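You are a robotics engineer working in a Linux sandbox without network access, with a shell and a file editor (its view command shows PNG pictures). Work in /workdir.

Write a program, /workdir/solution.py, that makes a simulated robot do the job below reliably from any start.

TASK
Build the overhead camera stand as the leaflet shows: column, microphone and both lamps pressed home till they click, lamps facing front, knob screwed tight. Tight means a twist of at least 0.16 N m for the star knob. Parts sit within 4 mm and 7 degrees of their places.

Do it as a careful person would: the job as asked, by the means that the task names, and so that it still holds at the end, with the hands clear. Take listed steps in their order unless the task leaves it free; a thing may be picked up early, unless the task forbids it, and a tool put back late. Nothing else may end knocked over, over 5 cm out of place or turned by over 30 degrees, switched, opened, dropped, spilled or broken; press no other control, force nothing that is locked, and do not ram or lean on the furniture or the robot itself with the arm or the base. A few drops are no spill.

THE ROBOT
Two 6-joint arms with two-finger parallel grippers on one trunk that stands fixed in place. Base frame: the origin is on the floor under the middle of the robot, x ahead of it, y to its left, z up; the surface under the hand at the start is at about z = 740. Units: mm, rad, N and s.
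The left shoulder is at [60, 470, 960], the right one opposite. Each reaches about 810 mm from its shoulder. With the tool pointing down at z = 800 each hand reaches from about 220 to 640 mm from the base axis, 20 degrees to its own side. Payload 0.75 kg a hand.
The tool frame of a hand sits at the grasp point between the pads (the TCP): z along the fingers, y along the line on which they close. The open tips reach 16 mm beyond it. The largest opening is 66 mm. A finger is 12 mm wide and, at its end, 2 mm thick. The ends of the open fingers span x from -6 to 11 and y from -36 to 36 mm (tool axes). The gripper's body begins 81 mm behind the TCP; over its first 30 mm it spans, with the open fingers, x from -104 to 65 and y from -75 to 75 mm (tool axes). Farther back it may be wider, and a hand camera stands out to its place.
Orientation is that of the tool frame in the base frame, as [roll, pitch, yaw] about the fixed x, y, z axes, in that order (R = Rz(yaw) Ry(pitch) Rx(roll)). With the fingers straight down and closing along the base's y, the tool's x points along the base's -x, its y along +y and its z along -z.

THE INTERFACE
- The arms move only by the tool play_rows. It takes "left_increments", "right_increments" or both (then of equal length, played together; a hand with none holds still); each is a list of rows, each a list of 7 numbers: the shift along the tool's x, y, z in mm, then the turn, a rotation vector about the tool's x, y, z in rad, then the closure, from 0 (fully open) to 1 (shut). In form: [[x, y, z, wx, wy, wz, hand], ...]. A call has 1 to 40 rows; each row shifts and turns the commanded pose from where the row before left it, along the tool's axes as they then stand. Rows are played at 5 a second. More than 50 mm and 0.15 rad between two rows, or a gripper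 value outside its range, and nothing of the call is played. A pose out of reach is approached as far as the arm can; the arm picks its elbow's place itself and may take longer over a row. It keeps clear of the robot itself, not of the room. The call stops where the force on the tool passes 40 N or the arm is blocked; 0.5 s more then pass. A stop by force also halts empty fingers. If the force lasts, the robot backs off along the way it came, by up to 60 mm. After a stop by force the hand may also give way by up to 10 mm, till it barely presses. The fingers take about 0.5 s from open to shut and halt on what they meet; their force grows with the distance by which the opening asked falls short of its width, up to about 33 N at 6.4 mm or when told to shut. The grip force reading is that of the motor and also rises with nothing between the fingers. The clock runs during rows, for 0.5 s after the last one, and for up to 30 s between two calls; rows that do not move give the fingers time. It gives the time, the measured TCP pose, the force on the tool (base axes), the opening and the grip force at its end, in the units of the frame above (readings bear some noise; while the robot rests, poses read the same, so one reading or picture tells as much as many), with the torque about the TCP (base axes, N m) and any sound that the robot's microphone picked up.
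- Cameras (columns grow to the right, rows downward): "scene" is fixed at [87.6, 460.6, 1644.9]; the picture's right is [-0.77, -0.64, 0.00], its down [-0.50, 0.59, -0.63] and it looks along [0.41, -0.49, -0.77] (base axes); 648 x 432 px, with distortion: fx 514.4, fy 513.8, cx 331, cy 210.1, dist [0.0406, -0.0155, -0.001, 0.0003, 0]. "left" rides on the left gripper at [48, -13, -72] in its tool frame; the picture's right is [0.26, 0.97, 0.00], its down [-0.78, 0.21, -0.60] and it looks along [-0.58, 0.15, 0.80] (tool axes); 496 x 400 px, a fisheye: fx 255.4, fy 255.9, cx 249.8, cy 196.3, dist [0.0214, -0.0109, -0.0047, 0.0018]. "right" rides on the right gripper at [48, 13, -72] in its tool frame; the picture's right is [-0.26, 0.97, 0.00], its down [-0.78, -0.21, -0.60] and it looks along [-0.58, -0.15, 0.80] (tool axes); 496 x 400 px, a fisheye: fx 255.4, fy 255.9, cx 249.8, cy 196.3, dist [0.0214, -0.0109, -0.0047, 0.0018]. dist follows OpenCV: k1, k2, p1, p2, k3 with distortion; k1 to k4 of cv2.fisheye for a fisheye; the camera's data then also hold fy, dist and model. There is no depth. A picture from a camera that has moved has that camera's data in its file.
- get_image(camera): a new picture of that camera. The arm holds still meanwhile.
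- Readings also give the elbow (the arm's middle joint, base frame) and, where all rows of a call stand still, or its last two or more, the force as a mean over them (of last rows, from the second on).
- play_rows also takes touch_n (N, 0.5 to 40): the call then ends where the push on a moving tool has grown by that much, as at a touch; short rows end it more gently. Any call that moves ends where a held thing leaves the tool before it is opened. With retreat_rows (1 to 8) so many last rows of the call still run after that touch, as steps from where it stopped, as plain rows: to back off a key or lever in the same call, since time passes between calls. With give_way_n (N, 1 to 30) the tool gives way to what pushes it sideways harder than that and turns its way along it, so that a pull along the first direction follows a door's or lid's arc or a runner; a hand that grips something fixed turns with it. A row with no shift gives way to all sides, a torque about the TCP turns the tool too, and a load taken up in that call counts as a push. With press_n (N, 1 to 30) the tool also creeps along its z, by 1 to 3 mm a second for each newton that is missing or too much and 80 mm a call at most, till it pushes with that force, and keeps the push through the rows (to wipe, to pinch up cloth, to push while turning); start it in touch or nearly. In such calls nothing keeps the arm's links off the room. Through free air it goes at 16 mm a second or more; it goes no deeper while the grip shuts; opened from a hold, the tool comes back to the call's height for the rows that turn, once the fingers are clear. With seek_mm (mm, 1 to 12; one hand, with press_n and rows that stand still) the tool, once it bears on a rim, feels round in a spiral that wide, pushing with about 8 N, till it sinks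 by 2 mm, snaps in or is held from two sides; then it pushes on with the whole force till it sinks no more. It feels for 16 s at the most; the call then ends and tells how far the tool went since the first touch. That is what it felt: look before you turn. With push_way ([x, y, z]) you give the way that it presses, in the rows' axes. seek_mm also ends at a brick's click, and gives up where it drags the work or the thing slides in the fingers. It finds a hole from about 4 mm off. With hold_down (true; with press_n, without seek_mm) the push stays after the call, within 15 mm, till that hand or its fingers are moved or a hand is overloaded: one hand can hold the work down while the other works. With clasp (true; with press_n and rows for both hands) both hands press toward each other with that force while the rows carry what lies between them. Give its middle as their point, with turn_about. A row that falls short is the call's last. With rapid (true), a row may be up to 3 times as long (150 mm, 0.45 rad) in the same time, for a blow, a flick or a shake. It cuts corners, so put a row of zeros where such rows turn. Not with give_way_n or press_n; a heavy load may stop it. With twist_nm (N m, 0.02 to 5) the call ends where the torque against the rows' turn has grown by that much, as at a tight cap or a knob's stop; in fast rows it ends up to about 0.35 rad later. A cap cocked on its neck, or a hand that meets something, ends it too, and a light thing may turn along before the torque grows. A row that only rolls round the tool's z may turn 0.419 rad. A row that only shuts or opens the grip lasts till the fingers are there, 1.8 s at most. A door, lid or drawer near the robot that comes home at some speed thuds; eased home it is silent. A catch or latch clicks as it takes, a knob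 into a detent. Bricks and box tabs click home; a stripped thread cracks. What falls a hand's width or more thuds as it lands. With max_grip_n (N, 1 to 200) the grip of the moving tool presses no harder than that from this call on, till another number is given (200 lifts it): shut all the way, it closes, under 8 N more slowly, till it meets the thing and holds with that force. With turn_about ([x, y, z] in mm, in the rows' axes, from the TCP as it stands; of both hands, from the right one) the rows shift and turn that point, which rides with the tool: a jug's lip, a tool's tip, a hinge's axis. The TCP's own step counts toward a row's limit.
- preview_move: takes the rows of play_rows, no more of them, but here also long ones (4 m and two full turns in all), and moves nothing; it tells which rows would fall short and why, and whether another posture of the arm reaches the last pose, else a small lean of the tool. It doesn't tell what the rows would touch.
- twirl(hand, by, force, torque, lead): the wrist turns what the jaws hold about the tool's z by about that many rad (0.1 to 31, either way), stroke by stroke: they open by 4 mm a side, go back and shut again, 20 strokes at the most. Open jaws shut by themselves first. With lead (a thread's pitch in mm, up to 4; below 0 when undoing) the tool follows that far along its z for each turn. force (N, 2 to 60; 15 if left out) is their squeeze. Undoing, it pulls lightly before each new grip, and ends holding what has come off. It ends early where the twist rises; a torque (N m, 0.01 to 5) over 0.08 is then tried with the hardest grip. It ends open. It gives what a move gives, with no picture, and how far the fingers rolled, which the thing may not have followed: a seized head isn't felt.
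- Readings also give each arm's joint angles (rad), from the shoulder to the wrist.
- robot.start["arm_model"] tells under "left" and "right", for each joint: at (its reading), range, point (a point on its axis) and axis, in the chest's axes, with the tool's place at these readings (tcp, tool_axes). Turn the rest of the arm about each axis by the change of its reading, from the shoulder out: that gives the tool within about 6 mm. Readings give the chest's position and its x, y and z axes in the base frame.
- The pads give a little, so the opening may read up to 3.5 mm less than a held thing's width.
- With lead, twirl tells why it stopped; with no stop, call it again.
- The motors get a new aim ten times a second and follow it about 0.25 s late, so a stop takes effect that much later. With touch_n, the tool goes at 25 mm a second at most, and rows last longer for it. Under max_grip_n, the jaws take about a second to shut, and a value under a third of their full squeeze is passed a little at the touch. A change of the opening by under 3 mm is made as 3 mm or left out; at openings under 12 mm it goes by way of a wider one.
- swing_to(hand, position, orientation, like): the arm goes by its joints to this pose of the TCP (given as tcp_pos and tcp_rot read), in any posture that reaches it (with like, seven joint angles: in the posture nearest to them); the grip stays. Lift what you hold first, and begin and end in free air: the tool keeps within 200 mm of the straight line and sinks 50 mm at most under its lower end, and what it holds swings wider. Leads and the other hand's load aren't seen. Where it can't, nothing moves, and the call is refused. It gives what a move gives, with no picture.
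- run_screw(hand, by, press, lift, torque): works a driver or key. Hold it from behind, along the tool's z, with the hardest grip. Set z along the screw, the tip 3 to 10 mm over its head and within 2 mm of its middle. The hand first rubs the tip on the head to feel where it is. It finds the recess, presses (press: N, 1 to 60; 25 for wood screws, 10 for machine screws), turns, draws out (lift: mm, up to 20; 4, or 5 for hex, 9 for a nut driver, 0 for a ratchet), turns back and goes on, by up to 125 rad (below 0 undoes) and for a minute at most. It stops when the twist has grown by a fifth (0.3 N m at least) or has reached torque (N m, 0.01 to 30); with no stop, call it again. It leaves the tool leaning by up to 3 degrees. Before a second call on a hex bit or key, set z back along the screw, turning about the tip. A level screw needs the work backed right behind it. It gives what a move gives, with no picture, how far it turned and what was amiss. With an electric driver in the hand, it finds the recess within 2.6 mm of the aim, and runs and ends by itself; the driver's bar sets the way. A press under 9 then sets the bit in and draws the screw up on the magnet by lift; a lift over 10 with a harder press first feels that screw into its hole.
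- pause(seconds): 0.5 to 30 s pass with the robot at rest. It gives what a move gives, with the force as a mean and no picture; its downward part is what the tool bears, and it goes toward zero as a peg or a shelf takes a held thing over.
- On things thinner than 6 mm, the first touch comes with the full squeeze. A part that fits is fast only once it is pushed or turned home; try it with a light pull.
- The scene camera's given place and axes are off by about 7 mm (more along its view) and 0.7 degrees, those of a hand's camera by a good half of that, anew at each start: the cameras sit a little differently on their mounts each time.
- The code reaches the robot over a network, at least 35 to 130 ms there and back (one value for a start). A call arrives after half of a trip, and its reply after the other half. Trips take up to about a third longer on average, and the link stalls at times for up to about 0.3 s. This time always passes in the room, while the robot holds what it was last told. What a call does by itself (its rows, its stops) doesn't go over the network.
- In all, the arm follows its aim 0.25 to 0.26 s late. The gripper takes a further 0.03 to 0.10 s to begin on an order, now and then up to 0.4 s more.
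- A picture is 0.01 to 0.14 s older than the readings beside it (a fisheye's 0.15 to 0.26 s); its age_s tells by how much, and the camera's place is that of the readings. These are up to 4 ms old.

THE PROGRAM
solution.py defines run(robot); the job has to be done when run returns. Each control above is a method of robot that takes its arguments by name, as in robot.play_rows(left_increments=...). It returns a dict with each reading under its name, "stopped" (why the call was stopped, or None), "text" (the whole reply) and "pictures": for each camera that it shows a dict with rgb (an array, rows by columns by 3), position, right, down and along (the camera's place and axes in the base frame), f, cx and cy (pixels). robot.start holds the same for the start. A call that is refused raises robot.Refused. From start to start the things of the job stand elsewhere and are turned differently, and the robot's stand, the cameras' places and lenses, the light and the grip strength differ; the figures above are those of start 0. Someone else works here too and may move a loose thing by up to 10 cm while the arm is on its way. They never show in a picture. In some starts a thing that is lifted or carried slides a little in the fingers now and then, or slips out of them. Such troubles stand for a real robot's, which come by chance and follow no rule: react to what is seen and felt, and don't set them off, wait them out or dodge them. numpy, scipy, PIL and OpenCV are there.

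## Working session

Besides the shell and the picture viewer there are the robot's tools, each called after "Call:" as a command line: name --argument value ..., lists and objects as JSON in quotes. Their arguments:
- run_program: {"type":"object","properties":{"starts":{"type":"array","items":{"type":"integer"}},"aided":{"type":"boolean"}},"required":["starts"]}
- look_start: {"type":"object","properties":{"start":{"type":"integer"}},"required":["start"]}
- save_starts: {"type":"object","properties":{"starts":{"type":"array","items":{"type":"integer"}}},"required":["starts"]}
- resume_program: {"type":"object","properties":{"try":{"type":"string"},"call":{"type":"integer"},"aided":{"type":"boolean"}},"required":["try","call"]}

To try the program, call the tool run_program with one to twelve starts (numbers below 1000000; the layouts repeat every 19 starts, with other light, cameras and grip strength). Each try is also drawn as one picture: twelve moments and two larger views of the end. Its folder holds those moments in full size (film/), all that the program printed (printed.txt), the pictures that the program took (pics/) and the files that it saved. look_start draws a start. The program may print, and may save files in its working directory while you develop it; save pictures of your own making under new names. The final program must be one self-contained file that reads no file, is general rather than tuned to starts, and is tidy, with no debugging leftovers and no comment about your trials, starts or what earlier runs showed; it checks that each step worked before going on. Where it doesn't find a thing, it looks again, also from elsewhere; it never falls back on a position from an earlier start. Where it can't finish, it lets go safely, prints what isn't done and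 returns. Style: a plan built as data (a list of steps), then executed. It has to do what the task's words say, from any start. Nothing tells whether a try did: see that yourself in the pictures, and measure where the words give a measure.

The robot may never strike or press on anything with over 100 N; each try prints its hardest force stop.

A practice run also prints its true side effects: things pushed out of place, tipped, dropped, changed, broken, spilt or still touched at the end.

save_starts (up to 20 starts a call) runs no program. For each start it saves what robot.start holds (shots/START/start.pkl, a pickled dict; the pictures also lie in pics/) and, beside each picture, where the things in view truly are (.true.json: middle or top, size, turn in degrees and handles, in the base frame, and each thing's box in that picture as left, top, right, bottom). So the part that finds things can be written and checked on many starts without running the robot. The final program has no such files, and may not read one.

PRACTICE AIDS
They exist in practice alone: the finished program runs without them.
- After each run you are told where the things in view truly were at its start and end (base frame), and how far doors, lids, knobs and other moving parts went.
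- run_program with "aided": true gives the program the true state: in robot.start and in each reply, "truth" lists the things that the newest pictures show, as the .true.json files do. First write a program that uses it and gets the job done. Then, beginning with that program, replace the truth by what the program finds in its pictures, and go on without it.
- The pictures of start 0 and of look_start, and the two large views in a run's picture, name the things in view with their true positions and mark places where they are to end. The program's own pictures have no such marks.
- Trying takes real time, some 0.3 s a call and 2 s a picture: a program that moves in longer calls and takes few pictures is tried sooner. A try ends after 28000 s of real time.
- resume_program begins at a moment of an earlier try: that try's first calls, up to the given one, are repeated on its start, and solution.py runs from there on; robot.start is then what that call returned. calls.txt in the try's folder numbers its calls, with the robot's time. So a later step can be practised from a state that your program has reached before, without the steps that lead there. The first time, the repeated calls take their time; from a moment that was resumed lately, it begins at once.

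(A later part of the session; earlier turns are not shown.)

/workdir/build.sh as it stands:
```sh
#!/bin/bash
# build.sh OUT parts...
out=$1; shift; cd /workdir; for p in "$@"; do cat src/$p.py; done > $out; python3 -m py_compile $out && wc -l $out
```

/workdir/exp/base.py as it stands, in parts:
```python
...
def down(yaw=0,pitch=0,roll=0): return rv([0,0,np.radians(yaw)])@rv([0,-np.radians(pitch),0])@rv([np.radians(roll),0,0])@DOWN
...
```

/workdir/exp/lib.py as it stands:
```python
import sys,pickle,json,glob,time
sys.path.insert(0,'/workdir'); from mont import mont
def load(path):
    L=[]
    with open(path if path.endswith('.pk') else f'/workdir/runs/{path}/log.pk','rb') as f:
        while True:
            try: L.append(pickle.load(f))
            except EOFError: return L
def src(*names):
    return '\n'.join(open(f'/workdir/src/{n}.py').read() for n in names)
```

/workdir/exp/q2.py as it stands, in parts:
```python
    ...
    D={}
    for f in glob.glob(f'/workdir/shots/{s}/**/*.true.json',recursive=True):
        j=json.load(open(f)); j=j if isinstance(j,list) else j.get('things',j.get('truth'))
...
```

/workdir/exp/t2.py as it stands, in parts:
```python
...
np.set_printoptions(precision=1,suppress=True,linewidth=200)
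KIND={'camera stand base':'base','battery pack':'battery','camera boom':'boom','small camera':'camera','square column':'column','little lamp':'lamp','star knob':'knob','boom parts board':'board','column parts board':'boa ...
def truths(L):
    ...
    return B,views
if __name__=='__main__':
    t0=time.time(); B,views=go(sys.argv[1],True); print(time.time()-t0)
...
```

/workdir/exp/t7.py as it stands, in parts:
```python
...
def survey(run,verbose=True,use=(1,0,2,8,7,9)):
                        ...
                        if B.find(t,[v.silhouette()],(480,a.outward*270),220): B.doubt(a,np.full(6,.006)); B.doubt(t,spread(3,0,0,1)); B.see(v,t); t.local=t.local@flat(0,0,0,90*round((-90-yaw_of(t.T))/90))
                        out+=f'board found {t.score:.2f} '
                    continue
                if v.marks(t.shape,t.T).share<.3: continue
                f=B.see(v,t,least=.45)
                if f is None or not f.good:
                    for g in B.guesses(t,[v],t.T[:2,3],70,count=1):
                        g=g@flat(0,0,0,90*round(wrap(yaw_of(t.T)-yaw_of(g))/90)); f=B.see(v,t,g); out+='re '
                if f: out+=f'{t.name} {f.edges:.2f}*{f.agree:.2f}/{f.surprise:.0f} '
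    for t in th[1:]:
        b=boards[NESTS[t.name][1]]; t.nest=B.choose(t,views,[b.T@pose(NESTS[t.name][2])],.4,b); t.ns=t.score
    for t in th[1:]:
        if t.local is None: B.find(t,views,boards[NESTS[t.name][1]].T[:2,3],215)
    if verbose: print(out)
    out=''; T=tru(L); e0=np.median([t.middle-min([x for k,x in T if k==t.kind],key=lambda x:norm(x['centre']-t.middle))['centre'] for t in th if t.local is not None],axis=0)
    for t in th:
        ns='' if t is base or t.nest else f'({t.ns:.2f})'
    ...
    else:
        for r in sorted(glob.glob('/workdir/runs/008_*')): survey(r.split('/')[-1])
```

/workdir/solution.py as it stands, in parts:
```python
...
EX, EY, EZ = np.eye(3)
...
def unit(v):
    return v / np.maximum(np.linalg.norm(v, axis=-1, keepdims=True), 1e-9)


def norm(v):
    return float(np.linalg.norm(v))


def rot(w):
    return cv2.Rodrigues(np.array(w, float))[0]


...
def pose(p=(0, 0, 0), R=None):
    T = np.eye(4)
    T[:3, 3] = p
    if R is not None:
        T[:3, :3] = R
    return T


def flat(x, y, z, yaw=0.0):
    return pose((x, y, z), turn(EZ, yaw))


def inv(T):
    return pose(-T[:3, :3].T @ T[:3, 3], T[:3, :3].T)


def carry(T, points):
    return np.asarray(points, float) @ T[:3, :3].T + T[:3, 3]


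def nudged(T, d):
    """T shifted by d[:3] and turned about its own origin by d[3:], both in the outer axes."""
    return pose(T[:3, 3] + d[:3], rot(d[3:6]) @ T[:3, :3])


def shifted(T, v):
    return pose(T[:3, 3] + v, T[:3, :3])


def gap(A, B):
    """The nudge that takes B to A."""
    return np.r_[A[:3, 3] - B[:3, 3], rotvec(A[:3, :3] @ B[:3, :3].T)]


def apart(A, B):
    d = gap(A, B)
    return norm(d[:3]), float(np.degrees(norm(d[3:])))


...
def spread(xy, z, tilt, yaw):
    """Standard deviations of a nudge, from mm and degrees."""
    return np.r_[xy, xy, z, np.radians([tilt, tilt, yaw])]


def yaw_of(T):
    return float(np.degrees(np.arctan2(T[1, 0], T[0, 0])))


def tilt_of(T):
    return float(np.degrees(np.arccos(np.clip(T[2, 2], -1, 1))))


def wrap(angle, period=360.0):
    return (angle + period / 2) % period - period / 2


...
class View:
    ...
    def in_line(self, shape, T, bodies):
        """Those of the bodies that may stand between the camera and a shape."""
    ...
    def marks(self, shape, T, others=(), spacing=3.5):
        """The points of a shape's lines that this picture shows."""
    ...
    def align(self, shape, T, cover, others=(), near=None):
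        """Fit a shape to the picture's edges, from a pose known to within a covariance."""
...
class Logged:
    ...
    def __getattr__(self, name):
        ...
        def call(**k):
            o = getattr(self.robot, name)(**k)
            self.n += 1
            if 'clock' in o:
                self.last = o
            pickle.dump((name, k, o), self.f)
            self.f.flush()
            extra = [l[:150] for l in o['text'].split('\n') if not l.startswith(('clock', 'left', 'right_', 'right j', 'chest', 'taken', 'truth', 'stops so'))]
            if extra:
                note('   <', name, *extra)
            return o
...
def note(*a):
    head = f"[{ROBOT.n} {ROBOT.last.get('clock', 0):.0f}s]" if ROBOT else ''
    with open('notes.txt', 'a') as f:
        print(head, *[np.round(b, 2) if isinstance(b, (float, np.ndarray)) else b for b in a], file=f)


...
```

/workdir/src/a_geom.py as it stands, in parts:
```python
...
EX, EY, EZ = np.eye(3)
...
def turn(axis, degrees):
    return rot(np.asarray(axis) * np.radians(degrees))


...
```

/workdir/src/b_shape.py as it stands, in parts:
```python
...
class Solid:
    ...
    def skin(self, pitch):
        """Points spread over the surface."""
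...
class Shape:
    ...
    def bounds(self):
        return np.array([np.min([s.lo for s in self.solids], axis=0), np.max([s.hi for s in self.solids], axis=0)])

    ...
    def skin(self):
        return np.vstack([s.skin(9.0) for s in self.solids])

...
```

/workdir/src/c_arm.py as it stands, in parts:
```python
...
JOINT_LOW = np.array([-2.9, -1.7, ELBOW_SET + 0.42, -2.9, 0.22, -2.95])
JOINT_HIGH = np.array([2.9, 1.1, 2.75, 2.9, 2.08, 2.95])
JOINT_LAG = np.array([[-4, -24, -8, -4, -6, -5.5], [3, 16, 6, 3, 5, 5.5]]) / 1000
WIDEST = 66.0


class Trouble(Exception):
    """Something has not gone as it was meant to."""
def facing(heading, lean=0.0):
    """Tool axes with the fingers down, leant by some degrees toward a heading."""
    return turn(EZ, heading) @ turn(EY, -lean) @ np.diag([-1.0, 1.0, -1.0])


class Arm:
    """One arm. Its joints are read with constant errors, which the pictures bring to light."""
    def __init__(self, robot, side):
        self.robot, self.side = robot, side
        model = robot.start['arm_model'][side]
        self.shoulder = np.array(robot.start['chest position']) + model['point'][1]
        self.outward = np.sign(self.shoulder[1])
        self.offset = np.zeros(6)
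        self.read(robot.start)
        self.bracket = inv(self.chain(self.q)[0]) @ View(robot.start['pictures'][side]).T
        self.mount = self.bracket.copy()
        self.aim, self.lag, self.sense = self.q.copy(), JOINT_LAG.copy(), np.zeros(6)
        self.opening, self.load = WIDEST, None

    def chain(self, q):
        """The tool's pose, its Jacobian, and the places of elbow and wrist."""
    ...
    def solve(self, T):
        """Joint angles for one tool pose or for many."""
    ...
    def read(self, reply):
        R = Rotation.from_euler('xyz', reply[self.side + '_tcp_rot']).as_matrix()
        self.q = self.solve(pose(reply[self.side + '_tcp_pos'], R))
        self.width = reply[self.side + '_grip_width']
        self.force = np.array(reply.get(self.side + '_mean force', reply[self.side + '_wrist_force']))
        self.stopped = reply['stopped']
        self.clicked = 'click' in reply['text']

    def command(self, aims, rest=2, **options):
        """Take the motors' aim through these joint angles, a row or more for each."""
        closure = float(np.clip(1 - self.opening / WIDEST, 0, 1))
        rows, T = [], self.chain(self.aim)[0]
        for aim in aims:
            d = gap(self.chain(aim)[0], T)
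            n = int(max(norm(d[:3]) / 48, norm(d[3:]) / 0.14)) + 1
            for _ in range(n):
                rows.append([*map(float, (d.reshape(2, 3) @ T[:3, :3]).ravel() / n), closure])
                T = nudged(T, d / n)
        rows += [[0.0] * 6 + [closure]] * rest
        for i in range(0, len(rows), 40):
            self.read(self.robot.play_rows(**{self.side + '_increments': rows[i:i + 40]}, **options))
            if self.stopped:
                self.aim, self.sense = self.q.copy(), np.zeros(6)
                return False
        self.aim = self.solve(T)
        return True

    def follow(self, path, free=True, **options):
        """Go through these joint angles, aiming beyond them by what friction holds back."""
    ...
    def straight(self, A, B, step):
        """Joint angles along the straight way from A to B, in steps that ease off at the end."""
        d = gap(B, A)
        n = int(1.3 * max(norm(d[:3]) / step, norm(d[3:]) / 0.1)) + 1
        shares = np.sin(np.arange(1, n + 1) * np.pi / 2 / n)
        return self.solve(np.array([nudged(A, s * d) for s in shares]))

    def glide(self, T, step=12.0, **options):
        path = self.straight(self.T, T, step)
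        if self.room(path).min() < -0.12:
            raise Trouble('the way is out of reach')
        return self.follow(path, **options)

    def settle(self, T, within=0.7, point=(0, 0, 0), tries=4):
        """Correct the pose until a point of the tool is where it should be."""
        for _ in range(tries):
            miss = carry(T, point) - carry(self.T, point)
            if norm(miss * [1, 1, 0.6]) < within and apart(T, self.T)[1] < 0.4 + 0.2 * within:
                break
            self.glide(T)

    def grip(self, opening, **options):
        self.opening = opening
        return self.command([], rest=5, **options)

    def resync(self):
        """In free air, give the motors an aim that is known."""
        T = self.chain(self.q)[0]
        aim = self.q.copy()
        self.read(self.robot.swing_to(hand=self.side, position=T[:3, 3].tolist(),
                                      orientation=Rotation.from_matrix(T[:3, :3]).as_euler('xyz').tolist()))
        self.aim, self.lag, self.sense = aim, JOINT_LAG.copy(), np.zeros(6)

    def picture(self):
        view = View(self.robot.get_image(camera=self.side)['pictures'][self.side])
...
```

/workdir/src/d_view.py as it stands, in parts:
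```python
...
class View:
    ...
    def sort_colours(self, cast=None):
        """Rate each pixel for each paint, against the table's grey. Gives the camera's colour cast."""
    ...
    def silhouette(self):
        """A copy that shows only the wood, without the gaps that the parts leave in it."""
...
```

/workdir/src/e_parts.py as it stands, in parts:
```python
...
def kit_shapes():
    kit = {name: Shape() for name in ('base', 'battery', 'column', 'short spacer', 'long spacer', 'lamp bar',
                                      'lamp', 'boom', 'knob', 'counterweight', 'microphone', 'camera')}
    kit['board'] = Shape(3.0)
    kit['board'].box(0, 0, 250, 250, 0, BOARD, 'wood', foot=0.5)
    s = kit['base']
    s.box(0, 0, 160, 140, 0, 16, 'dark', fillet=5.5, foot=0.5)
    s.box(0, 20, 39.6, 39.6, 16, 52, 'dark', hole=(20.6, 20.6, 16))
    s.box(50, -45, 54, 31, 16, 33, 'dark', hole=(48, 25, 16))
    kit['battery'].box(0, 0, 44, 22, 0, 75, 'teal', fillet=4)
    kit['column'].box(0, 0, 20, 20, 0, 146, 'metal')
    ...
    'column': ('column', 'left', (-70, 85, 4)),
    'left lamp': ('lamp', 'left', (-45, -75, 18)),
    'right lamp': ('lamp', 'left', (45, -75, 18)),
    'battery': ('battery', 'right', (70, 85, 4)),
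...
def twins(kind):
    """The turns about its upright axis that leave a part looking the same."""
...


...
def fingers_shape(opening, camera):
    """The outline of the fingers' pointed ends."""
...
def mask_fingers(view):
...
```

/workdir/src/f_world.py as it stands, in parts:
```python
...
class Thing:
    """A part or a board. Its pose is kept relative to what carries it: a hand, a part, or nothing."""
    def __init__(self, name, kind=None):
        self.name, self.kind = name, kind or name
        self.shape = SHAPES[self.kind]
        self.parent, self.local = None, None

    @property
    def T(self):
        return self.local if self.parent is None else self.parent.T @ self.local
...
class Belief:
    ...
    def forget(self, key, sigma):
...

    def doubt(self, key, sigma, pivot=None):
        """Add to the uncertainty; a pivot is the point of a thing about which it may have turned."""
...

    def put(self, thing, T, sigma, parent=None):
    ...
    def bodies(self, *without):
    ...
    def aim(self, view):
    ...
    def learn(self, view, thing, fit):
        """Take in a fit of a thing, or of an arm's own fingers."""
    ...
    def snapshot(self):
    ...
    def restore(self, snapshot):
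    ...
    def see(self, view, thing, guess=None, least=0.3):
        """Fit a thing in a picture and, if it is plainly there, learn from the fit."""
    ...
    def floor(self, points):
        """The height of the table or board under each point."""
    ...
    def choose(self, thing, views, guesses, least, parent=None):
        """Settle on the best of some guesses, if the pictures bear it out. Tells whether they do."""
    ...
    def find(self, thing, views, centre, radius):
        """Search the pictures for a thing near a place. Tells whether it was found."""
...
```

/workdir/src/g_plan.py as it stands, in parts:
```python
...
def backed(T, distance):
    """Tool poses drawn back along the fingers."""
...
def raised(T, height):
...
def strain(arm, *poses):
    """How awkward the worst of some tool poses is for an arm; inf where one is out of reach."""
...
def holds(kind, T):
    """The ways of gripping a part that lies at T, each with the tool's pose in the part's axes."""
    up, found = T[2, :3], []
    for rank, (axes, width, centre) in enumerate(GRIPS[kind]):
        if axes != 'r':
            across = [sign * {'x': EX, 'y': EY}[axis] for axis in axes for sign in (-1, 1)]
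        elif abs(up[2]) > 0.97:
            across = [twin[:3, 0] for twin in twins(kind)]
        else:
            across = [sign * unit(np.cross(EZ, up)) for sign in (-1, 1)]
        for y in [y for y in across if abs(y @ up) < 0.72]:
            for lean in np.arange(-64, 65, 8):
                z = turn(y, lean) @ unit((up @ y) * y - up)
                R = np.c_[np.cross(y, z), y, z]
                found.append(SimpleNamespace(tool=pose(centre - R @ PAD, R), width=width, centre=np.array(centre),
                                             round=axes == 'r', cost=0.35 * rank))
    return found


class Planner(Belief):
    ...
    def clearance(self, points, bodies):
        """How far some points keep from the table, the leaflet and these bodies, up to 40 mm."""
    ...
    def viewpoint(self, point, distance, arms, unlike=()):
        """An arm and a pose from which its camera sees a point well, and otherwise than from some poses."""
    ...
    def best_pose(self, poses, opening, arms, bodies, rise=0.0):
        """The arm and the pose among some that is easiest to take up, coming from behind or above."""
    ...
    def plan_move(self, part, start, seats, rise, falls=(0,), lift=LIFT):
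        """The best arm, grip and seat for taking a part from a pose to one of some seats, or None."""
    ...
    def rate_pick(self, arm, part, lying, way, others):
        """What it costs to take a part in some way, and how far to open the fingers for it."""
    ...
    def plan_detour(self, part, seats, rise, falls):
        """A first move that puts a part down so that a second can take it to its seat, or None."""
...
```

```bash
cd /workdir && python3 - <<'E'
p='/workdir/src/c_arm.py'; s=open(p).read()
s=s.replace("WIDEST = 66.0\n","JOINT_STIFFNESS = np.array([150.0, 220.0, 220.0, 80.0, 150.0, 80.0])\nWIDEST = 66.0\n")
s=s.replace("self.opening, self.load = WIDEST, None","self.opening, self.load, self.cast = WIDEST, None, None")
s=s.replace('''        self.stopped = reply['stopped']
        self.clicked = 'click' in reply['text']
''','''        self.stopped, self.text = reply['stopped'], reply['text']
''')
s=s.replace('''    def grip(self, opening, **options):
        self.opening = opening
        return self.command([], rest=5, **options)
''','''    def give(self, force):
        """How far the joints' aim has to lead for the tool to push with some force."""
        return self.chain(self.joints)[1][:3].T @ force / 1000 / JOINT_STIFFNESS

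    def relax(self):
        """Stop pushing on whatever the hand touches."""
        self.sense = np.zeros(6)
        self.command([self.q + self.lag.mean(0)])

    def grip(self, opening, **options):
        if opening != self.opening:
            self.opening = opening
            self.command([], rest=4, **options)
''')
open(p,'w').write(s)
E
cat > src/h_job.py <<'E'
# ---------------------------------------------------------------- looking and handling
class Bench(Planner):
    """Both arms at work: looking, taking, setting down."""

    def __init__(self, robot):
        arms = [Arm(robot, side) for side in ('left', 'right')]
        self.boards = {arm.side: Thing(arm.side + ' board', 'board') for arm in arms}
        self.parts = {'base': Thing('base'), **{name: Thing(name, nest[0]) for name, nest in NESTS.items()}}
        super().__init__(arms, [*self.boards.values(), *self.parts.values()])
        self.robot, self.base, self.busy = robot, self.parts['base'], list(arms)

    def travel(self, arm, goal):
        """Go to a pose by a clear way, with the other arm out of the way."""
        for other in self.busy:
            if other is not arm:
                self.park(other)
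        self.busy = [arm]
        self.go(arm, goal)

    def go(self, arm, goal):
        distance, angle = apart(goal, arm.T)
        if not (arm.glide(goal) if distance < 20 and angle < 8 else arm.follow(self.way(arm, goal), rest=4)):
            raise Trouble(f'the {arm.side} arm was stopped: {arm.stopped}')

    def park(self, arm):
        self.go(arm, pose((330, 500 * arm.outward, 1030), facing(0)))

    def snap(self, arm):
        view = arm.picture()
        mask_fingers(view)
        arm.cast = view.sort_colours(arm.cast)
        self.doubt(arm, np.full(6, 0.0012))
        return view

    def look(self, arm, *watched):
        """Take a picture and learn from all that is known in it. Its fits tell of the watched things."""
        view = self.snap(arm)
        view.fits = {}
        known = [t for t in self.things if t.local is not None and (t in watched or self.near(view, t))]
        for thing in sorted(known, key=lambda t: (t is arm.load, t in watched and t is not self.base,
                                                  t.kind != 'board', -t.shape.size)):
            if thing is arm.load:
                view.fits[thing] = self.track(view, thing, spread(0.3, 0.3, 0.5, 0.5), np.r_[4, 1, 4, .04, .17, .04])
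            elif thing in watched or thing is self.base:
                view.fits[thing] = self.track(view, thing, spread(0.2, 0.05, 0.03, 0.15), spread(4, 0.5, 0.3, 4))
            else:
                self.see(view, thing, least=0.45)
        return view

    def near(self, view, thing):
        return norm(thing.middle - view.T[:3, 3]) < 260 + 1.2 * thing.shape.size

    def track(self, view, thing, *sigmas):
        """Fit a thing that may have shifted a little or, failing that, a good deal. None if it isn't seen."""
        before, best = self.snapshot(), (None, None)
        for sigma in sigmas:
            self.doubt(thing, sigma, thing.pivot)
            fit = self.see(view, thing)
            if fit and fit.good and fit.score > (best[0].score + 0.06 if best[0] else 0):
                best = fit, self.snapshot()
            self.restore(before)
            if not fit or best[0] and best[0].edges > 0.75:
                break
        self.restore(best[1] or before)
        self.aim(view)
        return best[0]

    def look_at(self, point, distance, *watched, arms=None, unlike=()):
        arm, T = self.viewpoint(np.array(point, float), distance, arms or self.arms, unlike)
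        if arm is None:
            return []
        self.travel(arm, T)
        arm.grip(WIDEST)
        return [self.look(arm, *watched)]

    def gauge_fingers(self, arm):
        """Learn how the camera sits on the hand, from the outline of the fingers."""
        for _ in range(3):
            view = arm.picture()
            shape, cover = fingers_shape(arm.width, arm.mount), self.cover(view, arm)
            fit = max((view.align(shape, arm.T, cover, seed=seed) for seed in range(5)), key=lambda f: f.edges)
            if fit.edges > 0.9:
                break
            self.go(arm, nudged(arm.T, np.r_[15, 0, 0, 0, 0, 0.25]))
        self.learn(view, arm, fit)

    def find_board(self, arm):
        board = self.boards[arm.side]
        for x, y in ((450, 270), (420, 380), (440, 160), (560, 300), (330, 280)):
            spot = np.array([x, y * arm.outward, TABLE])
            self.travel(arm, self.viewpoint(spot, 350, [arm])[1])
            if arm.cast is None:
                self.gauge_fingers(arm)
            view = self.snap(arm)
            before = self.snapshot()
            if self.find(board, [view.silhouette()], spot[:2], 200):
                board.local = board.local @ flat(0, 0, 0, 90 * round((-90 - yaw_of(board.T)) / 90))
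                self.doubt(arm, np.full(6, 0.006))
                self.doubt(board, spread(3, 0, 0, 1))
                fit = self.see(view, board)
                if fit and fit.good and fit.edges > 0.7 and fit.share > 0.6:
                    return view
                self.restore(before)
        raise Trouble(f'the {board.name} is not to be seen')

    def survey(self):
        """Find the boards, the base and the parts."""
        views = []
        for arm in self.arms:
            arm.resync()
        for arm in self.arms[::-1]:
            views.append(self.find_board(arm))
            board = self.boards[arm.side]
            if arm.side == 'right':
                self.leaflet = board.T[0, 3] + 135
            for x, y in ((110, 130), (-120, 130), (-20, -170)):
                views += self.look_at(board.T[:3, 3] + [x, y * arm.outward, 0], 330, arms=[arm])
            if self.base.local is None:
                self.find(self.base, views[-4:], (500, 0), 250)
        for name, (_, side, nest) in NESTS.items():
            self.choose(self.parts[name], views, [self.boards[side].T @ pose(nest)], 0.4, self.boards[side])
        for name, (_, side, _) in NESTS.items():
            if self.parts[name].local is None:
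                self.find(self.parts[name], views, self.boards[side].T[:2, 3], 215)
        behind = [carry(t.T, t.shape.skin)[:, 0].max() + 10 for t in self.things if t.local is not None and t.T[1, 3] < 0]
        self.leaflet = max([self.leaflet, *behind])

    def search(self, part, place):
        """Look for a part, first round a place and then all over the bench."""
        part.parent, part.local, views = None, None, []
        for _ in range(2):
            views += self.look_at([*place[:2], TABLE + BOARD], 280, unlike=[v.T for v in views])
        if self.find(part, views, place[:2], 150):
            return
        spots = [np.array([x, y]) for x in (300, 450, 600) for y in range(-520, 521, 173)]
        for spot in sorted(spots, key=lambda spot: norm(spot - place[:2])):
            views += self.look_at([*spot, TABLE], 330)
            if self.find(part, views[-4:], spot, 170):
                return
        raise Trouble(f'the {part.name} is not to be found')

    def take(self, part, plan):
        """Grip a part as a plan says, made anew after each look at it. Gives the move that was chosen."""
        seen = False
        for _ in range(8):
            if part.local is None:
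                self.search(part, np.array([450.0, 0, TABLE]))
            move = plan()
            if move is None:
                raise Trouble(f'the {part.name} cannot be gripped')
            arm, T = move.arm, move.lying @ move.hold.tool
            distance, angle = apart(backed(T, STAND_OFF), arm.T)
            if seen and distance < 14 and angle < 12:
                if self.close_on(part, move):
                    return move
                seen = False
            else:
                self.travel(arm, backed(T, STAND_OFF))
                arm.grip(WIDEST)
                seen = bool(self.look(arm, part).fits[part])
            if not seen:
                self.search(part, part.middle)
        raise Trouble(f'the {part.name} could not be taken')

    def close_on(self, part, move):
        arm, hold = move.arm, move.hold
        part.local = part.local @ inv(part.T) @ move.lying
        arm.grip(move.opening)
        arm.glide(backed(part.T @ hold.tool, 22))
        arm.settle(backed(part.T @ hold.tool, 22), 1.2)
        if not self.look(arm, part).fits[part]:
            self.withdraw(arm, 25)
            return False
        arm.glide(part.T @ hold.tool, 6)
        arm.settle(part.T @ hold.tool, 1.0, PAD, tries=2)
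        local = inv(arm.T) @ part.T
        arm.grip(0.0)
        if not -5 < arm.width - hold.width < 3:
            arm.grip(move.opening)
            self.withdraw(arm, STAND_OFF)
            return False
        if part is not self.base:
            centre, across = carry(local, hold.centre), local[:3, :3] @ hold.tool[:3, 1]
            if hold.round:
                across = unit(EY - local[1, 2] * local[:3, 2])
            R = rot(np.cross(across, EY)) @ local[:3, :3]
            part.parent, part.local, part.pivot = arm, pose(centre * [1, 0, 1] - R @ hold.centre, R), hold.centre
            self.forget(part, np.full(6, 1e-3))
            self.doubt(part, np.r_[1.2, 0.6, 1.2, np.radians([1, 2.5, 1])], part.pivot)
            arm.load = part
        return True

    def lift(self, arm, height):
        arm.glide(raised(arm.T, height), 8, free=False)
        self.check_load(arm)

    def check_load(self, arm):
        if arm.width < 5:
            part, arm.load = arm.load, None
            self.put(part, part.T, spread(30, 30, 30, 30))
            raise Trouble(f'the {part.name} slipped out')

    def let_go(self, arm, parent=None, seat=None):
        """Open the fingers and draw back. The load is then taken to be where it was, or in a seat."""
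        part, width = arm.load, arm.width
        arm.relax()
        if part:
            self.put(part, part.T if seat is None else seat, spread(1.0, 1.5, 1.0, 2.5), parent)
            arm.load, part.pivot = None, np.zeros(3)
        arm.grip(min(width + 11, WIDEST))
        self.withdraw(arm, 30)

    def withdraw(self, arm, distance):
        path = arm.straight(arm.T, backed(arm.T, distance), 8)
        arm.follow(np.clip(path, JOINT_LOW + arm.offset - 0.12, JOINT_HIGH + arm.offset + 0.1))


# ---------------------------------------------------------------- the job
# A step names its part, what carries that, and the seat there. The part first meets its carrier at `entry`
# above the seat, is clear of it at `over`, and may be let slide by `fall` where the hand can't follow.
Step = namedtuple('Step', 'part carrier seat entry over fall finish')
PLAN = [
    Step('battery', 'base', (50, -45, 16), 17, 17, 0, None),
    Step('column', 'base', (0, 20, 16), 36, 36, 0, 'press'),
    Step('short spacer', 'column', (0, 0, 36), 110, 124, 42, None),
    Step('lamp bar', 'column', (0, 0, 58), 88, 102, 24, None),
    Step('left lamp', 'lamp bar', (-78, 0, 12), 8, 8, 0, 'press'),
    Step('right lamp', 'lamp bar', (78, 0, 12), 8, 8, 0, 'press'),
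    Step('long spacer', 'column', (0, 0, 84), 62, 76, 12, None),
    Step('boom', 'column', (0, 0, 124), 22, 36, 0, None),
    Step('knob', 'column', (0, 0, 150), 10, 10, 0, 'tighten'),
    Step('counterweight', 'boom', (0, 59.5, 12), 17.5, 17.5, 0, None),
    Step('microphone', 'boom', (0, -55.3, 12), 8, 8, 0, 'press'),
    Step('camera', 'boom', (0, -113, 4), 12, 23, 0, None),
]


class Job(Bench):

    def stand_cost(self, T):
        """How badly the base would stand at a pose: the knob needs an upright hand, and the parts need room."""
        socket = carry(T, (0, 20, 0))[:2]
        far = sorted(norm(socket - arm.shoulder[:2]) for arm in self.arms)
        room = self.clearance(raised(pose(), 40)[:3, 3] + carry(T, self.base.shape.skin[:1]), [])
        rim = carry(T, [p for p in self.base.shape.skin if 0 < p[2] <= 16 and (abs(p[0]) > 79 or abs(p[1]) > 69)])
        room = min(shape.distance(carry(inv(U), rim)).min() for shape, U in self.bodies(self.base))
        front = self.boards['right'].T[0, 3] - 195 - rim[:, 0].min()
        return (max(far[0] - 525, 0) / 15) ** 2 + (max(far[1] - 590, 0) / 45) ** 2 + (max(28 - room, 0) / 12) ** 2 + (
            max(front, 0) / 8) ** 2 + 50 * (room < 4)

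    def site_base(self):
        """Draw the base to where both arms can work on it."""
        base = self.base
        for _ in range(6):
            here = base.T
            spots = [shifted(here, (x, y, 0)) for x in range(0, -241, -12) for y in range(-96, 97, 12)]
            costs = [self.stand_cost(T) + norm(gap(T, here)[:2] * [1, 2.5]) / 250 for T in spots]
            goal = spots[int(np.argmin(costs))]
            if self.stand_cost(here) < min(costs) + 0.4:
                return
            way = gap(goal, here)[:3]
            way *= min(1.0, 80 / norm(way))
            move = self.take(base, lambda: self.plan_drag(way))
            arm, goal = move.arm, shifted(move.arm.T, way)
            local, lag, start = inv(arm.T) @ base.T, arm.lag.copy(), arm.T
            arm.lag += arm.give(8 * unit(way))
            for share in (0.3, 0.6, 1.0):
                arm.glide(shifted(start, share * way), 10, rest=0)
            arm.lag = lag
            moved = arm.T @ local
            self.put(base, flat(*moved[:2, 3], TABLE, yaw_of(moved)), spread(5, 0.3, 0.1, 4))
            self.let_go(arm)
            arm.grip(WIDEST)
            if not self.look(arm).fits.get(base):
                self.search(base, base.middle)

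    def plan_drag(self, way):
        base = self.base
        ways = [h for h in holds('base', base.T) if abs((base.T @ h.tool)[:3, 1] @ unit(way)) > 0.7]
        poses = np.array([base.T @ h.tool for h in ways])
        options = []
        for arm in self.arms:
            costs = strain(arm, poses, backed(poses, STAND_OFF), pose(way) @ poses)
            for cost, hold, T in zip(costs, ways, poses):
                if np.isfinite(cost):
                    extra, opening = self.rate_pick(arm, base, base.T, hold, self.bodies(base))
                    options.append(SimpleNamespace(cost=cost + extra + 0.1 * np.abs(arm.solve(T) - arm.joints).sum(),
                                                   arm=arm, lying=base.T, hold=hold, opening=opening))
        return min((o for o in options if np.isfinite(o.cost)), key=lambda o: o.cost, default=None)

    def fit_part(self, step):
        part, carrier = self.parts[step.part], self.parts[step.carrier]
        rise, falls = step.over + 12, np.arange(0, step.fall + 1, 6)

        def plan():
            seats = [carrier.T @ pose(step.seat) @ twin for twin in twins(part.kind)]
            move = self.plan_move(part, part.T, seats, rise, falls)
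            if move:
                move.last = True
                return move
            move = self.plan_detour(part, seats, rise, falls)
            if move:
                move.last = False
            return move

        for _ in range(3):
            move = self.take(part, plan)
            self.lift(move.arm, LIFT)
            self.look(move.arm, part)
            if move.last:
                return self.insert(step, move)
            self.set_down(move.arm, move.seat)

    def set_down(self, arm, seat):
        part = arm.load
        self.travel(arm, raised(seat, 20) @ inv(part.local))
        self.look(arm, part)
        arm.glide(raised(seat, -1) @ inv(part.local), 5, free=False)
        self.let_go(arm)

    def insert(self, step, move):
        arm, part, carrier = move.arm, move.arm.load, self.parts[step.carrier]
        twin = min(twins(part.kind), key=lambda twin: apart(carrier.T @ twin, move.seat)[1])

        def tool(height, aside=(0, 0)):
            return carrier.T @ pose(np.add(step.seat, (*aside, height))) @ twin @ inv(part.local)

        def miss():
            return carry(inv(carrier.T), part.T[:3, 3]) - step.seat

        self.travel(arm, tool(step.over + 12))
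        self.check_load(arm)
        self.look(arm, part, carrier)
        for aside in ((0, 0), (0, 0), (1.8, 0), (-1.8, 0), (0, 1.8), (0, -1.8)):
            for _ in range(3):
                arm.glide(tool(step.entry + 4, aside), 6)
                arm.settle(tool(step.entry + 4, aside), 0.5, part.local[:3, 3])
                self.check_load(arm)
                self.look(arm, part, carrier)
                if norm(miss()[:2] - aside) < 0.7 and apart(tool(0), arm.T)[1] < 1.2:
                    break
            arm.glide(tool(max(step.entry - 12, -2), aside), 3, free=False)
            self.look(arm, part, carrier)
            if miss()[2] < step.entry - 3.5:
                break
            arm.glide(raised(arm.T, step.entry + 4 - miss()[2]), 5, free=False)
        else:
            raise Trouble(f'the {part.name} would not go in')
        if step.entry > 12:
            arm.glide(tool(move.fall or -2), 7, free=False)
        self.let_go(arm, carrier, carrier.T @ pose(step.seat) @ twin)
        arm.grip(WIDEST if self.room(arm, WIDEST, [arm.T], self.bodies()) > 4 else arm.opening)
        self.look(arm, part)
        if step.finish:
            getattr(self, step.finish)(part)

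    def press(self, part):
        """Push a part home with the fingertips until it clicks."""
        top, opening = {'column': (146, 11.0), 'lamp': (36, 0.0), 'microphone': (45, 6.0)}[part.kind]
        turns = [facing(heading, lean) for heading in range(-180, 180, 10) for lean in range(0, 41, 5)]
        poses = np.array([pose(carry(part.T, top * EZ) - R @ TIP, R) for R in turns])
        arm, T = self.best_pose(poses, opening, self.arms, self.bodies(part), 25)
        hold = inv(part.T) @ T
        self.travel(arm, raised(T, 28))
        self.look(arm, part)
        arm.grip(opening)
        arm.glide(raised(part.T @ hold, 6), 6)
        arm.settle(raised(part.T @ hold, 6), 0.7, TIP)
        touch = arm.solve(part.T @ hold)
        arm.follow([touch], free=False)
        give = arm.give(-EZ)
        for force in (5, 10, 15, 20, 25, 30, 35):
            if not arm.follow([touch + give * (force - 2.5), touch + give * force], free=False) or 'click' in arm.text:
                break
        arm.relax()
        arm.glide(raised(arm.T, 28), 8, free=False)
        arm.grip(WIDEST if self.room(arm, WIDEST, [arm.T], self.bodies()) > 4 else 30.0)
        self.look(arm, part)

    def tighten(self, knob):
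        """Screw the knob down with an upright hand."""
        turns = [facing(heading) for heading in range(-180, 180, 15)]
        poses = np.array([pose(carry(knob.T, 27 * EZ), R) for R in turns])
        arm, T = self.best_pose(poses, 50, self.arms, self.bodies(knob), 25)
        hold = inv(knob.T) @ T
        self.travel(arm, raised(T, 25))
        arm.grip(48.0)
        self.look(arm, knob)
        arm.glide(knob.T @ hold, 6)
        arm.settle(knob.T @ hold, 0.7)
        for _ in range(3):
            arm.read(self.robot.twirl(hand=arm.side, by=31.0, force=20.0, torque=0.25, lead=1.25))
            if 'twist' in arm.text:
                break
        arm.aim = arm.q + arm.lag.mean(0)
        arm.glide(raised(arm.T, 28), 8, free=False)
        arm.resync()
        self.look(arm, knob)


def run(robot):
    job = Job(robot)
    job.survey()
    job.site_base()
    for step in PLAN:
        job.fit_part(step)
    for arm in job.arms:
        job.park(arm)
E
python3 - <<'E'
p='/workdir/src/f_world.py'; s=open(p).read()
s=s.replace("self.parent, self.local = None, None\n\n    @property\n    def T","self.parent, self.local, self.pivot = None, None, np.zeros(3)\n\n    @property\n    def T")
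open(p,'w').write(s)
p='/workdir/src/h_job.py'; s=open(p).read()
s=s.replace("        room = self.clearance(raised(pose(), 40)[:3, 3] + carry(T, self.base.shape.skin[:1]), [])\n","")
s=s.replace("rim = carry(T, [p for p in self.base.shape.skin if 0 < p[2] <= 16 and (abs(p[0]) > 79 or abs(p[1]) > 69)])","skin = self.base.shape.skin\n        rim = carry(T, skin[(skin[:, 2] == 16) & (np.abs(skin[:, :2]) > [79, 69]).any(1)])")
open(p,'w').write(s)
E
cat > src/x_dev.py <<'E'


# ---------------------------------------------------------------- development only
import pickle, time, traceback, os
np.set_printoptions(precision=1, suppress=True, linewidth=200)
ROBOT, JOB, DRAW = None, None, True


class Logged:
    def __init__(self, robot):
        self.robot, self.start, self.Refused, self.n, self.last = robot, robot.start, robot.Refused, 0, robot.start
        self.f = open('log.pk', 'wb')
        pickle.dump(('start', None, robot.start), self.f)

    def __getattr__(self, name):
        if name.startswith('__'):
            raise AttributeError(name)

        def call(**k):
            o = getattr(self.robot, name)(**k)
            self.n += 1
            self.last = dict(self.last, **o)
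            pickle.dump((name, k, o), self.f)
            self.f.flush()
            extra = [l[:230] for l in o['text'].split('\n') if not l.startswith(('clock', 'left', 'right_', 'right j', 'chest', 'taken', 'truth', 'stops so'))]
            if extra:
                note('   <', name, *extra)
            return o
        return call


def note(*a):
    head = f"[{ROBOT.n} {ROBOT.last.get('clock', 0):.0f}s]" if ROBOT else ''
    with open('notes.txt', 'a') as f:
        print(head, *[np.round(b, 2) if isinstance(b, (float, np.floating)) else b for b in a], file=f)


def six(T):
    return f'{T[:3, 3]} t{tilt_of(T):.1f} y{yaw_of(T):.1f}'


def overlay(v, bodies, zoom=1.5):
    im = (255 * (v.rgb[..., ::-1] / 255.) ** .7).astype(np.uint8)
    im = cv2.resize(im, None, fx=zoom, fy=zoom, interpolation=cv2.INTER_CUBIC)
    for i, (s, T) in enumerate(bodies):
        for u in v.marks(s, T, v.in_line(s, T, bodies[:i] + bodies[i + 1:]), 6).uv:
            cv2.circle(im, tuple(np.rint((u + .5) * zoom * 4 - 2).astype(int)), 2, (0, 255, 0), -1, cv2.LINE_AA, 2)
    return cv2.rotate(im, cv2.ROTATE_180)


def hook(cls, name, before=None, after=None):
    old = getattr(cls, name)

    def new(self, *a, **k):
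        if before:
            before(self, *a, **k)
        r = old(self, *a, **k)
        if after:
            after(self, r, *a, **k)
        return r
    setattr(cls, name, new)


TRUE = {'base': 'camera stand base', 'battery': 'battery pack', 'boom': 'camera boom', 'camera': 'small camera', 'column': 'square column', 'lamp': 'little lamp', 'knob': 'star knob'}
CUR = [None]


def after_look(job, v, arm, *w):
    out = []
    for t, f in v.fits.items():
        if f is None and t not in w:
            continue
        s = f'{t.name} ' + (f'{f.edges:.2f}*{f.agree:.2f} sh{f.share:.1f} s{f.surprise:.0f}' if f else 'NONE')
        st = CUR[0]
        if st and t.name == st.part:
            c = job.parts[st.carrier]
            rel = inv(c.T @ pose(st.seat)) @ t.T
            if norm(rel[:2, 3]) < 25:
                s += f' miss{rel[:3, 3]} t{tilt_of(rel):.1f} y{wrap(yaw_of(rel), 360 / (HABITS[t.kind][0] or 360)):.1f}'
                tr = ROBOT.last.get('truth') or []
                a = [x for x in tr if x['name'] == TRUE.get(t.kind, t.kind)]
                b = [x for x in tr if x['name'] == TRUE.get(c.kind, c.kind)]
                if a and b:
                    a = min(a, key=lambda x: norm(x['centre'] - t.middle))
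                    s += f" ERR{(t.middle - c.middle - np.array(a['centre']) + b[0]['centre']) @ c.T[:3, :3]} tt{a['tilt']}/{b[0]['tilt']}"
            if t is arm.load:
                s += f' hand{carry(t.local, t.pivot)}{np.degrees(t.local[:3, 2])}'
        out.append(s)
    note('look', arm.side[0], '; '.join(out))
    if DRAW:
        cv2.imwrite(f'v{ROBOT.n:04d}.jpg', overlay(v, job.bodies()), [1, 88])


def show_move(job, m, part, *a, **k):
    if m:
        P, S = m.lying @ m.hold.tool, getattr(m, 'seat', m.lying) @ m.hold.tool
        note('take', part.name, m.arm.side, f'cost {m.cost:.1f} w{m.hold.width} c{m.hold.centre} open{m.opening} fall{getattr(m, "fall", 0)} last{getattr(m, "last", 0)} lean {180 - tilt_of(P):.0f}/{180 - tilt_of(S):.0f} read w{m.arm.width}', six(m.lying))


def after_follow(arm, r, path, free=True, **k):
    if not free or not r:
        T = arm.chain(path[-1])[0]
        note('  contact', arm.side[0], 'short', gap(T, arm.T)[:3], 'at', arm.T[:3, 3], 'F', arm.force, 'w', arm.width)


hook(Bench, 'look', after=after_look)
hook(Bench, 'take', after=show_move)
hook(Arm, 'follow', after=after_follow)
hook(Belief, 'choose', after=lambda j, r, t, *a, **k: note('  choose', t.name, r, t.score, six(t.T) if r else ''))
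hook(Bench, 'search', before=lambda j, p, *a: note('SEARCH', p.name))
hook(Bench, 'survey', after=lambda j, r: note('offsets', *[a.offset * 1000 for a in j.arms], *[gap(a.mount, a.bracket)[:3] for a in j.arms], 'leaflet', j.leaflet))
hook(Job, 'site_base', before=lambda j: note('== base', six(j.base.T)), after=lambda j, r: note('base at', six(j.base.T), j.stand_cost(j.base.T)))
hook(Job, 'fit_part', before=lambda j, s: (CUR.__setitem__(0, s), note('==', s.part, f'cpu {time.process_time():.0f}')))
hook(Job, 'press', before=lambda j, p, *a: note('press', p.name))
hook(Job, 'tighten', before=lambda j, p, *a: note('tighten', p.name))
plain_run = run


def run(robot):
    global ROBOT
    ROBOT = Logged(robot)
    try:
        plain_run(ROBOT)
        note('END')
    except Exception as e:
        note(traceback.format_exc())
        print('FAILED', CUR[0] and CUR[0].part, repr(e)[:150])
E
cat > dev.sh <<'E'
#!/bin/bash
cd /workdir; ./build.sh solution.py a_geom b_shape c_arm d_view e_parts f_world g_plan h_job x_dev; mkdir -p vers; cp solution.py vers/$(printf %03d $((10#$(ls runs | tail -1 | cut -c1-3)+1))).py
E
chmod +x dev.sh; ./dev.sh; ls vers
```

```text
1881 solution.py
010.py
```

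```bash
cd /workdir/exp && cat > fake.py <<'E'
from lib import *
exec(src('a_geom','b_shape','c_arm','d_view','e_parts','f_world','g_plan','h_job'))
np.set_printoptions(precision=1,suppress=True,linewidth=200)
KIND={'camera stand base':'base','battery pack':'battery','camera boom':'boom','small camera':'camera','square column':'column','little lamp':'lamp','star knob':'knob','boom parts board':'right','column parts board':'left','short spacer':0,'long spacer':0,'lamp bar':0,'counterweight':0,'microphone':0}
def layout(s):
    D={}
    L=[t for f in glob.glob(f'/workdir/shots/{s}/**/*.true.json',recursive=True) for j in [json.load(open(f))] for t in (j if isinstance(j,list) else j.get('things',j.get('truth')))]
    for r in glob.glob('/workdir/runs/008_*'):
        if int(r.split('start')[-1])%19==s and s in(1,10): L+=[t for n,k,o in load(r+'/log.pk') for t in o.get('truth',[])]
    for t in L:
        if t['name'] in KIND: D[KIND[t['name']] or t['name']]=t
    return D
class Fake:
    Refused=Exception
    def __init__(s,n):
        s.start=pickle.load(open(f'/workdir/shots/{n}/start.pkl','rb')); s.r=dict(s.start); s.rows=s.calls=0; s.w=0
        s.T={a:pose(s.r[a+'_tcp_pos'],Rotation.from_euler('xyz',s.r[a+'_tcp_rot']).as_matrix()) for a in('left','right')}
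    def play_rows(s,**k):
        s.calls+=1
        for a in s.T:
            for r in k.get(a+'_increments',[]):
                s.rows+=1; s.T[a]=s.T[a]@pose(r[:3],rot(r[3:6])); s.r[a+'_grip_width']=max(66*(1-r[6]),s.w)
            s.r[a+'_tcp_pos']=s.T[a][:3,3]; s.r[a+'_tcp_rot']=Rotation.from_matrix(s.T[a][:3,:3]).as_euler('xyz')
        s.r['text']='click twist'; return s.r
    def swing_to(s,**k): return s.r
    twirl=pause=swing_to
JOINT_LAG*=1e-6
class Dry(Job):
    def survey(s):
        D=layout(s.n)
        if 'left' not in D: D['left']=dict(centre=[D['right']['centre'][0]+30,D['right']['centre'][1]+520,0],yaw=-90)
        for k,b in s.boards.items(): s.put(b,flat(*D[k]['centre'][:2],740,D[k]['yaw']),np.ones(6))
        s.put(s.base,flat(*D['base']['centre'][:2],740,D['base']['yaw']),np.ones(6))
        for n,(kind,side,nest) in NESTS.items():
            T=s.boards[side].T@pose(nest); t=D.get(kind); p=s.parts[n]
            if t and kind in('battery','knob','counterweight','short spacer','long spacer','microphone'):
                R=turn(EZ,t['yaw'])@turn(EX,t['tilt']); T=pose(t['centre']-R@p.shape.bounds.mean(0),R)
                if t['tilt']>5: T=shifted(T,EZ*(s.floor(np.array([t['centre']],float))[0]-carry(T,p.shape.skin)[:,2].min()))
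            s.put(p,T,np.ones(6))
        s.leaflet=max([s.boards['right'].T[0,3]+135]+[carry(t.T,t.shape.skin)[:,0].max()+10 for t in s.things if t.T[1,3]<0])
        for a in s.arms: s.park(a)
    def look(s,arm,*w): s.looks+=1; return SimpleNamespace(fits={t:SimpleNamespace(edges=1,score=1) for t in s.things})
    def close_on(s,part,move):
        s.robot.w=move.hold.width; r=super().close_on(part,move); s.robot.w=0; move.arm.width=move.hold.width; s.robot.w=move.hold.width
        P,S=move.lying@move.hold.tool,getattr(move,'seat',move.lying)@move.hold.tool
        sg=lambda T:(180-tilt_of(T))*(-1 if T[2,0]>0 else 1)
        s.out+=f' {part.name[:2]+part.name.split()[-1][:2]*(" " in part.name)}:{move.arm.side[0].upper()}{move.cost:.0f}({sg(P):.0f},{sg(S):.0f})'+('' if not getattr(move,'fall',0) else f'f{move.fall}')+('' if getattr(move,'last',1) else 'DETOUR')+(f'w{move.hold.width:.0f}' if part.kind in('microphone','boom','lamp bar') else '')
        return r
    def let_go(s,*a): s.robot.w=0; super().let_go(*a)
def dry(n,mod=None):
    t0=time.time(); r=Fake(n); j=Dry(r); j.n=n; j.looks=0; j.out=''
    try:
        j.survey()
        if mod: mod(j)
        a=j.base.T; j.site_base(); j.out+=f' {a[:2,3]}->{j.base.T[:2,3]} c{j.stand_cost(j.base.T):.1f}'
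        for st in PLAN: j.fit_part(st)
    except Exception as e:
        j.out+=' FAIL '+repr(e)
        if not isinstance(e,Trouble): import traceback; traceback.print_exc()
    print(n,f'{time.time()-t0:.0f}s rows{r.rows} calls{r.calls} looks{j.looks}',j.out,flush=True); return j
if __name__=='__main__':
    for n in map(int,sys.argv[1:]): dry(n)
E
python3 fake.py 0 4
```

```text
0 12s rows2200 calls249 looks103  ba:L2(40,40) ba:L1(32,32) ba:L0(16,16) [531. -23.]->[359.2 -28.7] c3.4 ba:R0(0,0) co:L0(16,16) shsp:L3(16,16)f30 laba:L1(16,16)w31 lela:L1(16,16) rila:L0(8,8) losp:L0(16,16) bo:R1(8,8)w31 kn:R0(8,8) co:R1(0,0) mi:R1(16,16)w22 ca:R8(56,56)
4 35s rows1775 calls189 looks77  ba:R1(24,24) ba:R0(8,8) [510. -80.]->[358.2 -61.9] c0.4 ba:R0(0,0) co:L1(24,24) shsp:L3(32,32)f6 laba:L2(24,24)w31 lela:L2(32,32) rila:L1(8,8) losp:L1(24,24) bo:R1(0,0)w31 kn:R0(0,0) FAIL Trouble('the counterweight cannot be gripped')
```

```bash
cd /workdir && python3 - <<'E'
p='/workdir/src/g_plan.py'; s=open(p).read()
s=s.replace("across = [sign * unit(np.cross(EZ, up)) for sign in (-1, 1)]","across = [turn(EZ, roll) @ unit(np.cross(EZ, up)) * sign for roll in (0, -15, 15, -30, 30) for sign in (-1, 1)]")
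s=s.replace("round=axes == 'r', cost=0.35 * rank))","round=axes == 'r', cost=0.35 * rank + abs(y @ up)))")
open(p,'w').write(s)
p='/workdir/exp/fake.py'; s=open(p).read()
s=s.replace("R=turn(EZ,t['yaw'])@turn(EX,t['tilt']);","R=turn(EZ,t['yaw'] if not 30<t['tilt']<50 else 0)@turn(EX,t['tilt']);")
open(p,'w').write(s)
E
cd exp; cat > d1.py <<'E'
from fake import *
PLAN.pop(); j=dry(0); part=j.parts['camera']; seat=j.parts['boom'].T@pose((0,-113,4)); a=j.arms[1]; others=j.bodies(part)
for h in holds('camera',part.T)[:34:2]:
    P,S=part.T@h.tool,seat@h.tool
    print(P[:3,2],strain(a,P).round(1),strain(a,raised(P,32)).round(1),strain(a,S).round(1),strain(a,raised(S,35)).round(1),a.solve(S),j.rate_pick(a,part,part.T,h,others),round(j.room(a,51,[S],others),1))
E
python3 d1.py | cut -c1-150
```

```text
0 12s rows2002 calls233 looks96  ba:L2(40,40) ba:L1(32,32) ba:L0(16,16) [531. -23.]->[359.2 -28.7] c3.4 ba:R0(0,0) co:L0(16,16) shsp:L3(16,16)f30 laba
[-0.   0.9 -0.4] 3.2 2.9 2.6 2.5 [ 1.4  0.7  1.4 -1.4  0.9  1.9] (0.0, 58) 2.0
[-0.   0.7 -0.7] 1.9 1.9 1.4 1.4 [ 1.3  0.7  1.2 -0.9  0.9  1.4] (0.0, 58) 1.2
[-0.   0.5 -0.8] 1.1 1.0 0.6 0.6 [ 1.2  0.8  1.  -0.5  1.1  1. ] (0.0, 58) 1.1
[-0.   0.3 -1. ] 0.4 0.4 inf inf [ 1.2  1.   0.5 -0.2  1.5  0.8] (0.0, 58) 1.8
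[ 0.  0. -1.] 0.1 0.1 inf inf [1.1 1.1 0.2 0.  1.8 0.7] (0.0, 58) 3.0
[ 0.  -0.3 -1. ] 0.4 0.4 inf inf [1.  1.2 0.2 0.2 2.  0.7] (0.0, 58) 1.8
[ 0.  -0.5 -0.8] 1.0 1.0 inf inf [1.  1.2 0.2 0.4 2.2 0.8] (0.0, 58) 1.1
[ 0.  -0.7 -0.7] 1.8 1.8 inf inf [1.  1.3 0.2 0.6 2.3 0.9] (0.1775437742471695, 58) 1.2
[ 0.  -0.9 -0.4] 3.0 2.8 inf inf [0.9 1.3 0.2 0.9 2.5 1. ] (inf, 51) 2.0
[ 0.  -0.8 -0.6] 2.3 2.2 inf inf [ 1.   1.3  0.2  0.7  2.4 -2.2] (inf, 51) 1.5
[ 0.  -0.6 -0.8] 1.5 1.4 inf inf [ 1.   1.2  0.2  0.5  2.3 -2.3] (0.0, 58) 1.1
[ 0.  -0.4 -0.9] 0.9 0.9 inf inf [ 1.   1.2  0.2  0.3  2.1 -2.4] (0.0, 58) 1.4
[ 0.  -0.1 -1. ] 0.5 0.5 inf inf [ 1.1  1.1  0.2  0.1  1.9 -2.4] (0.0, 58) 2.3
[-0.   0.1 -1. ] 0.4 0.5 inf inf [ 1.1  1.1  0.2 -0.1  1.7 -2.4] (0.0, 58) 2.3
[-0.   0.4 -0.9] 0.8 0.8 1.2 1.6 [ 1.2  0.8  0.8 -0.3  1.2 -2.2] (0.0, 58) 1.4
[-0.   0.6 -0.8] 1.5 1.5 1.7 1.7 [ 1.3  0.7  1.2 -0.7  0.9 -1.9] (0.0, 58) 1.1
[-0.   0.8 -0.6] 2.4 2.4 2.5 2.6 [ 1.3  0.7  1.3 -1.2  0.8 -1.5] (0.7544212341308594, 58) 1.5
```

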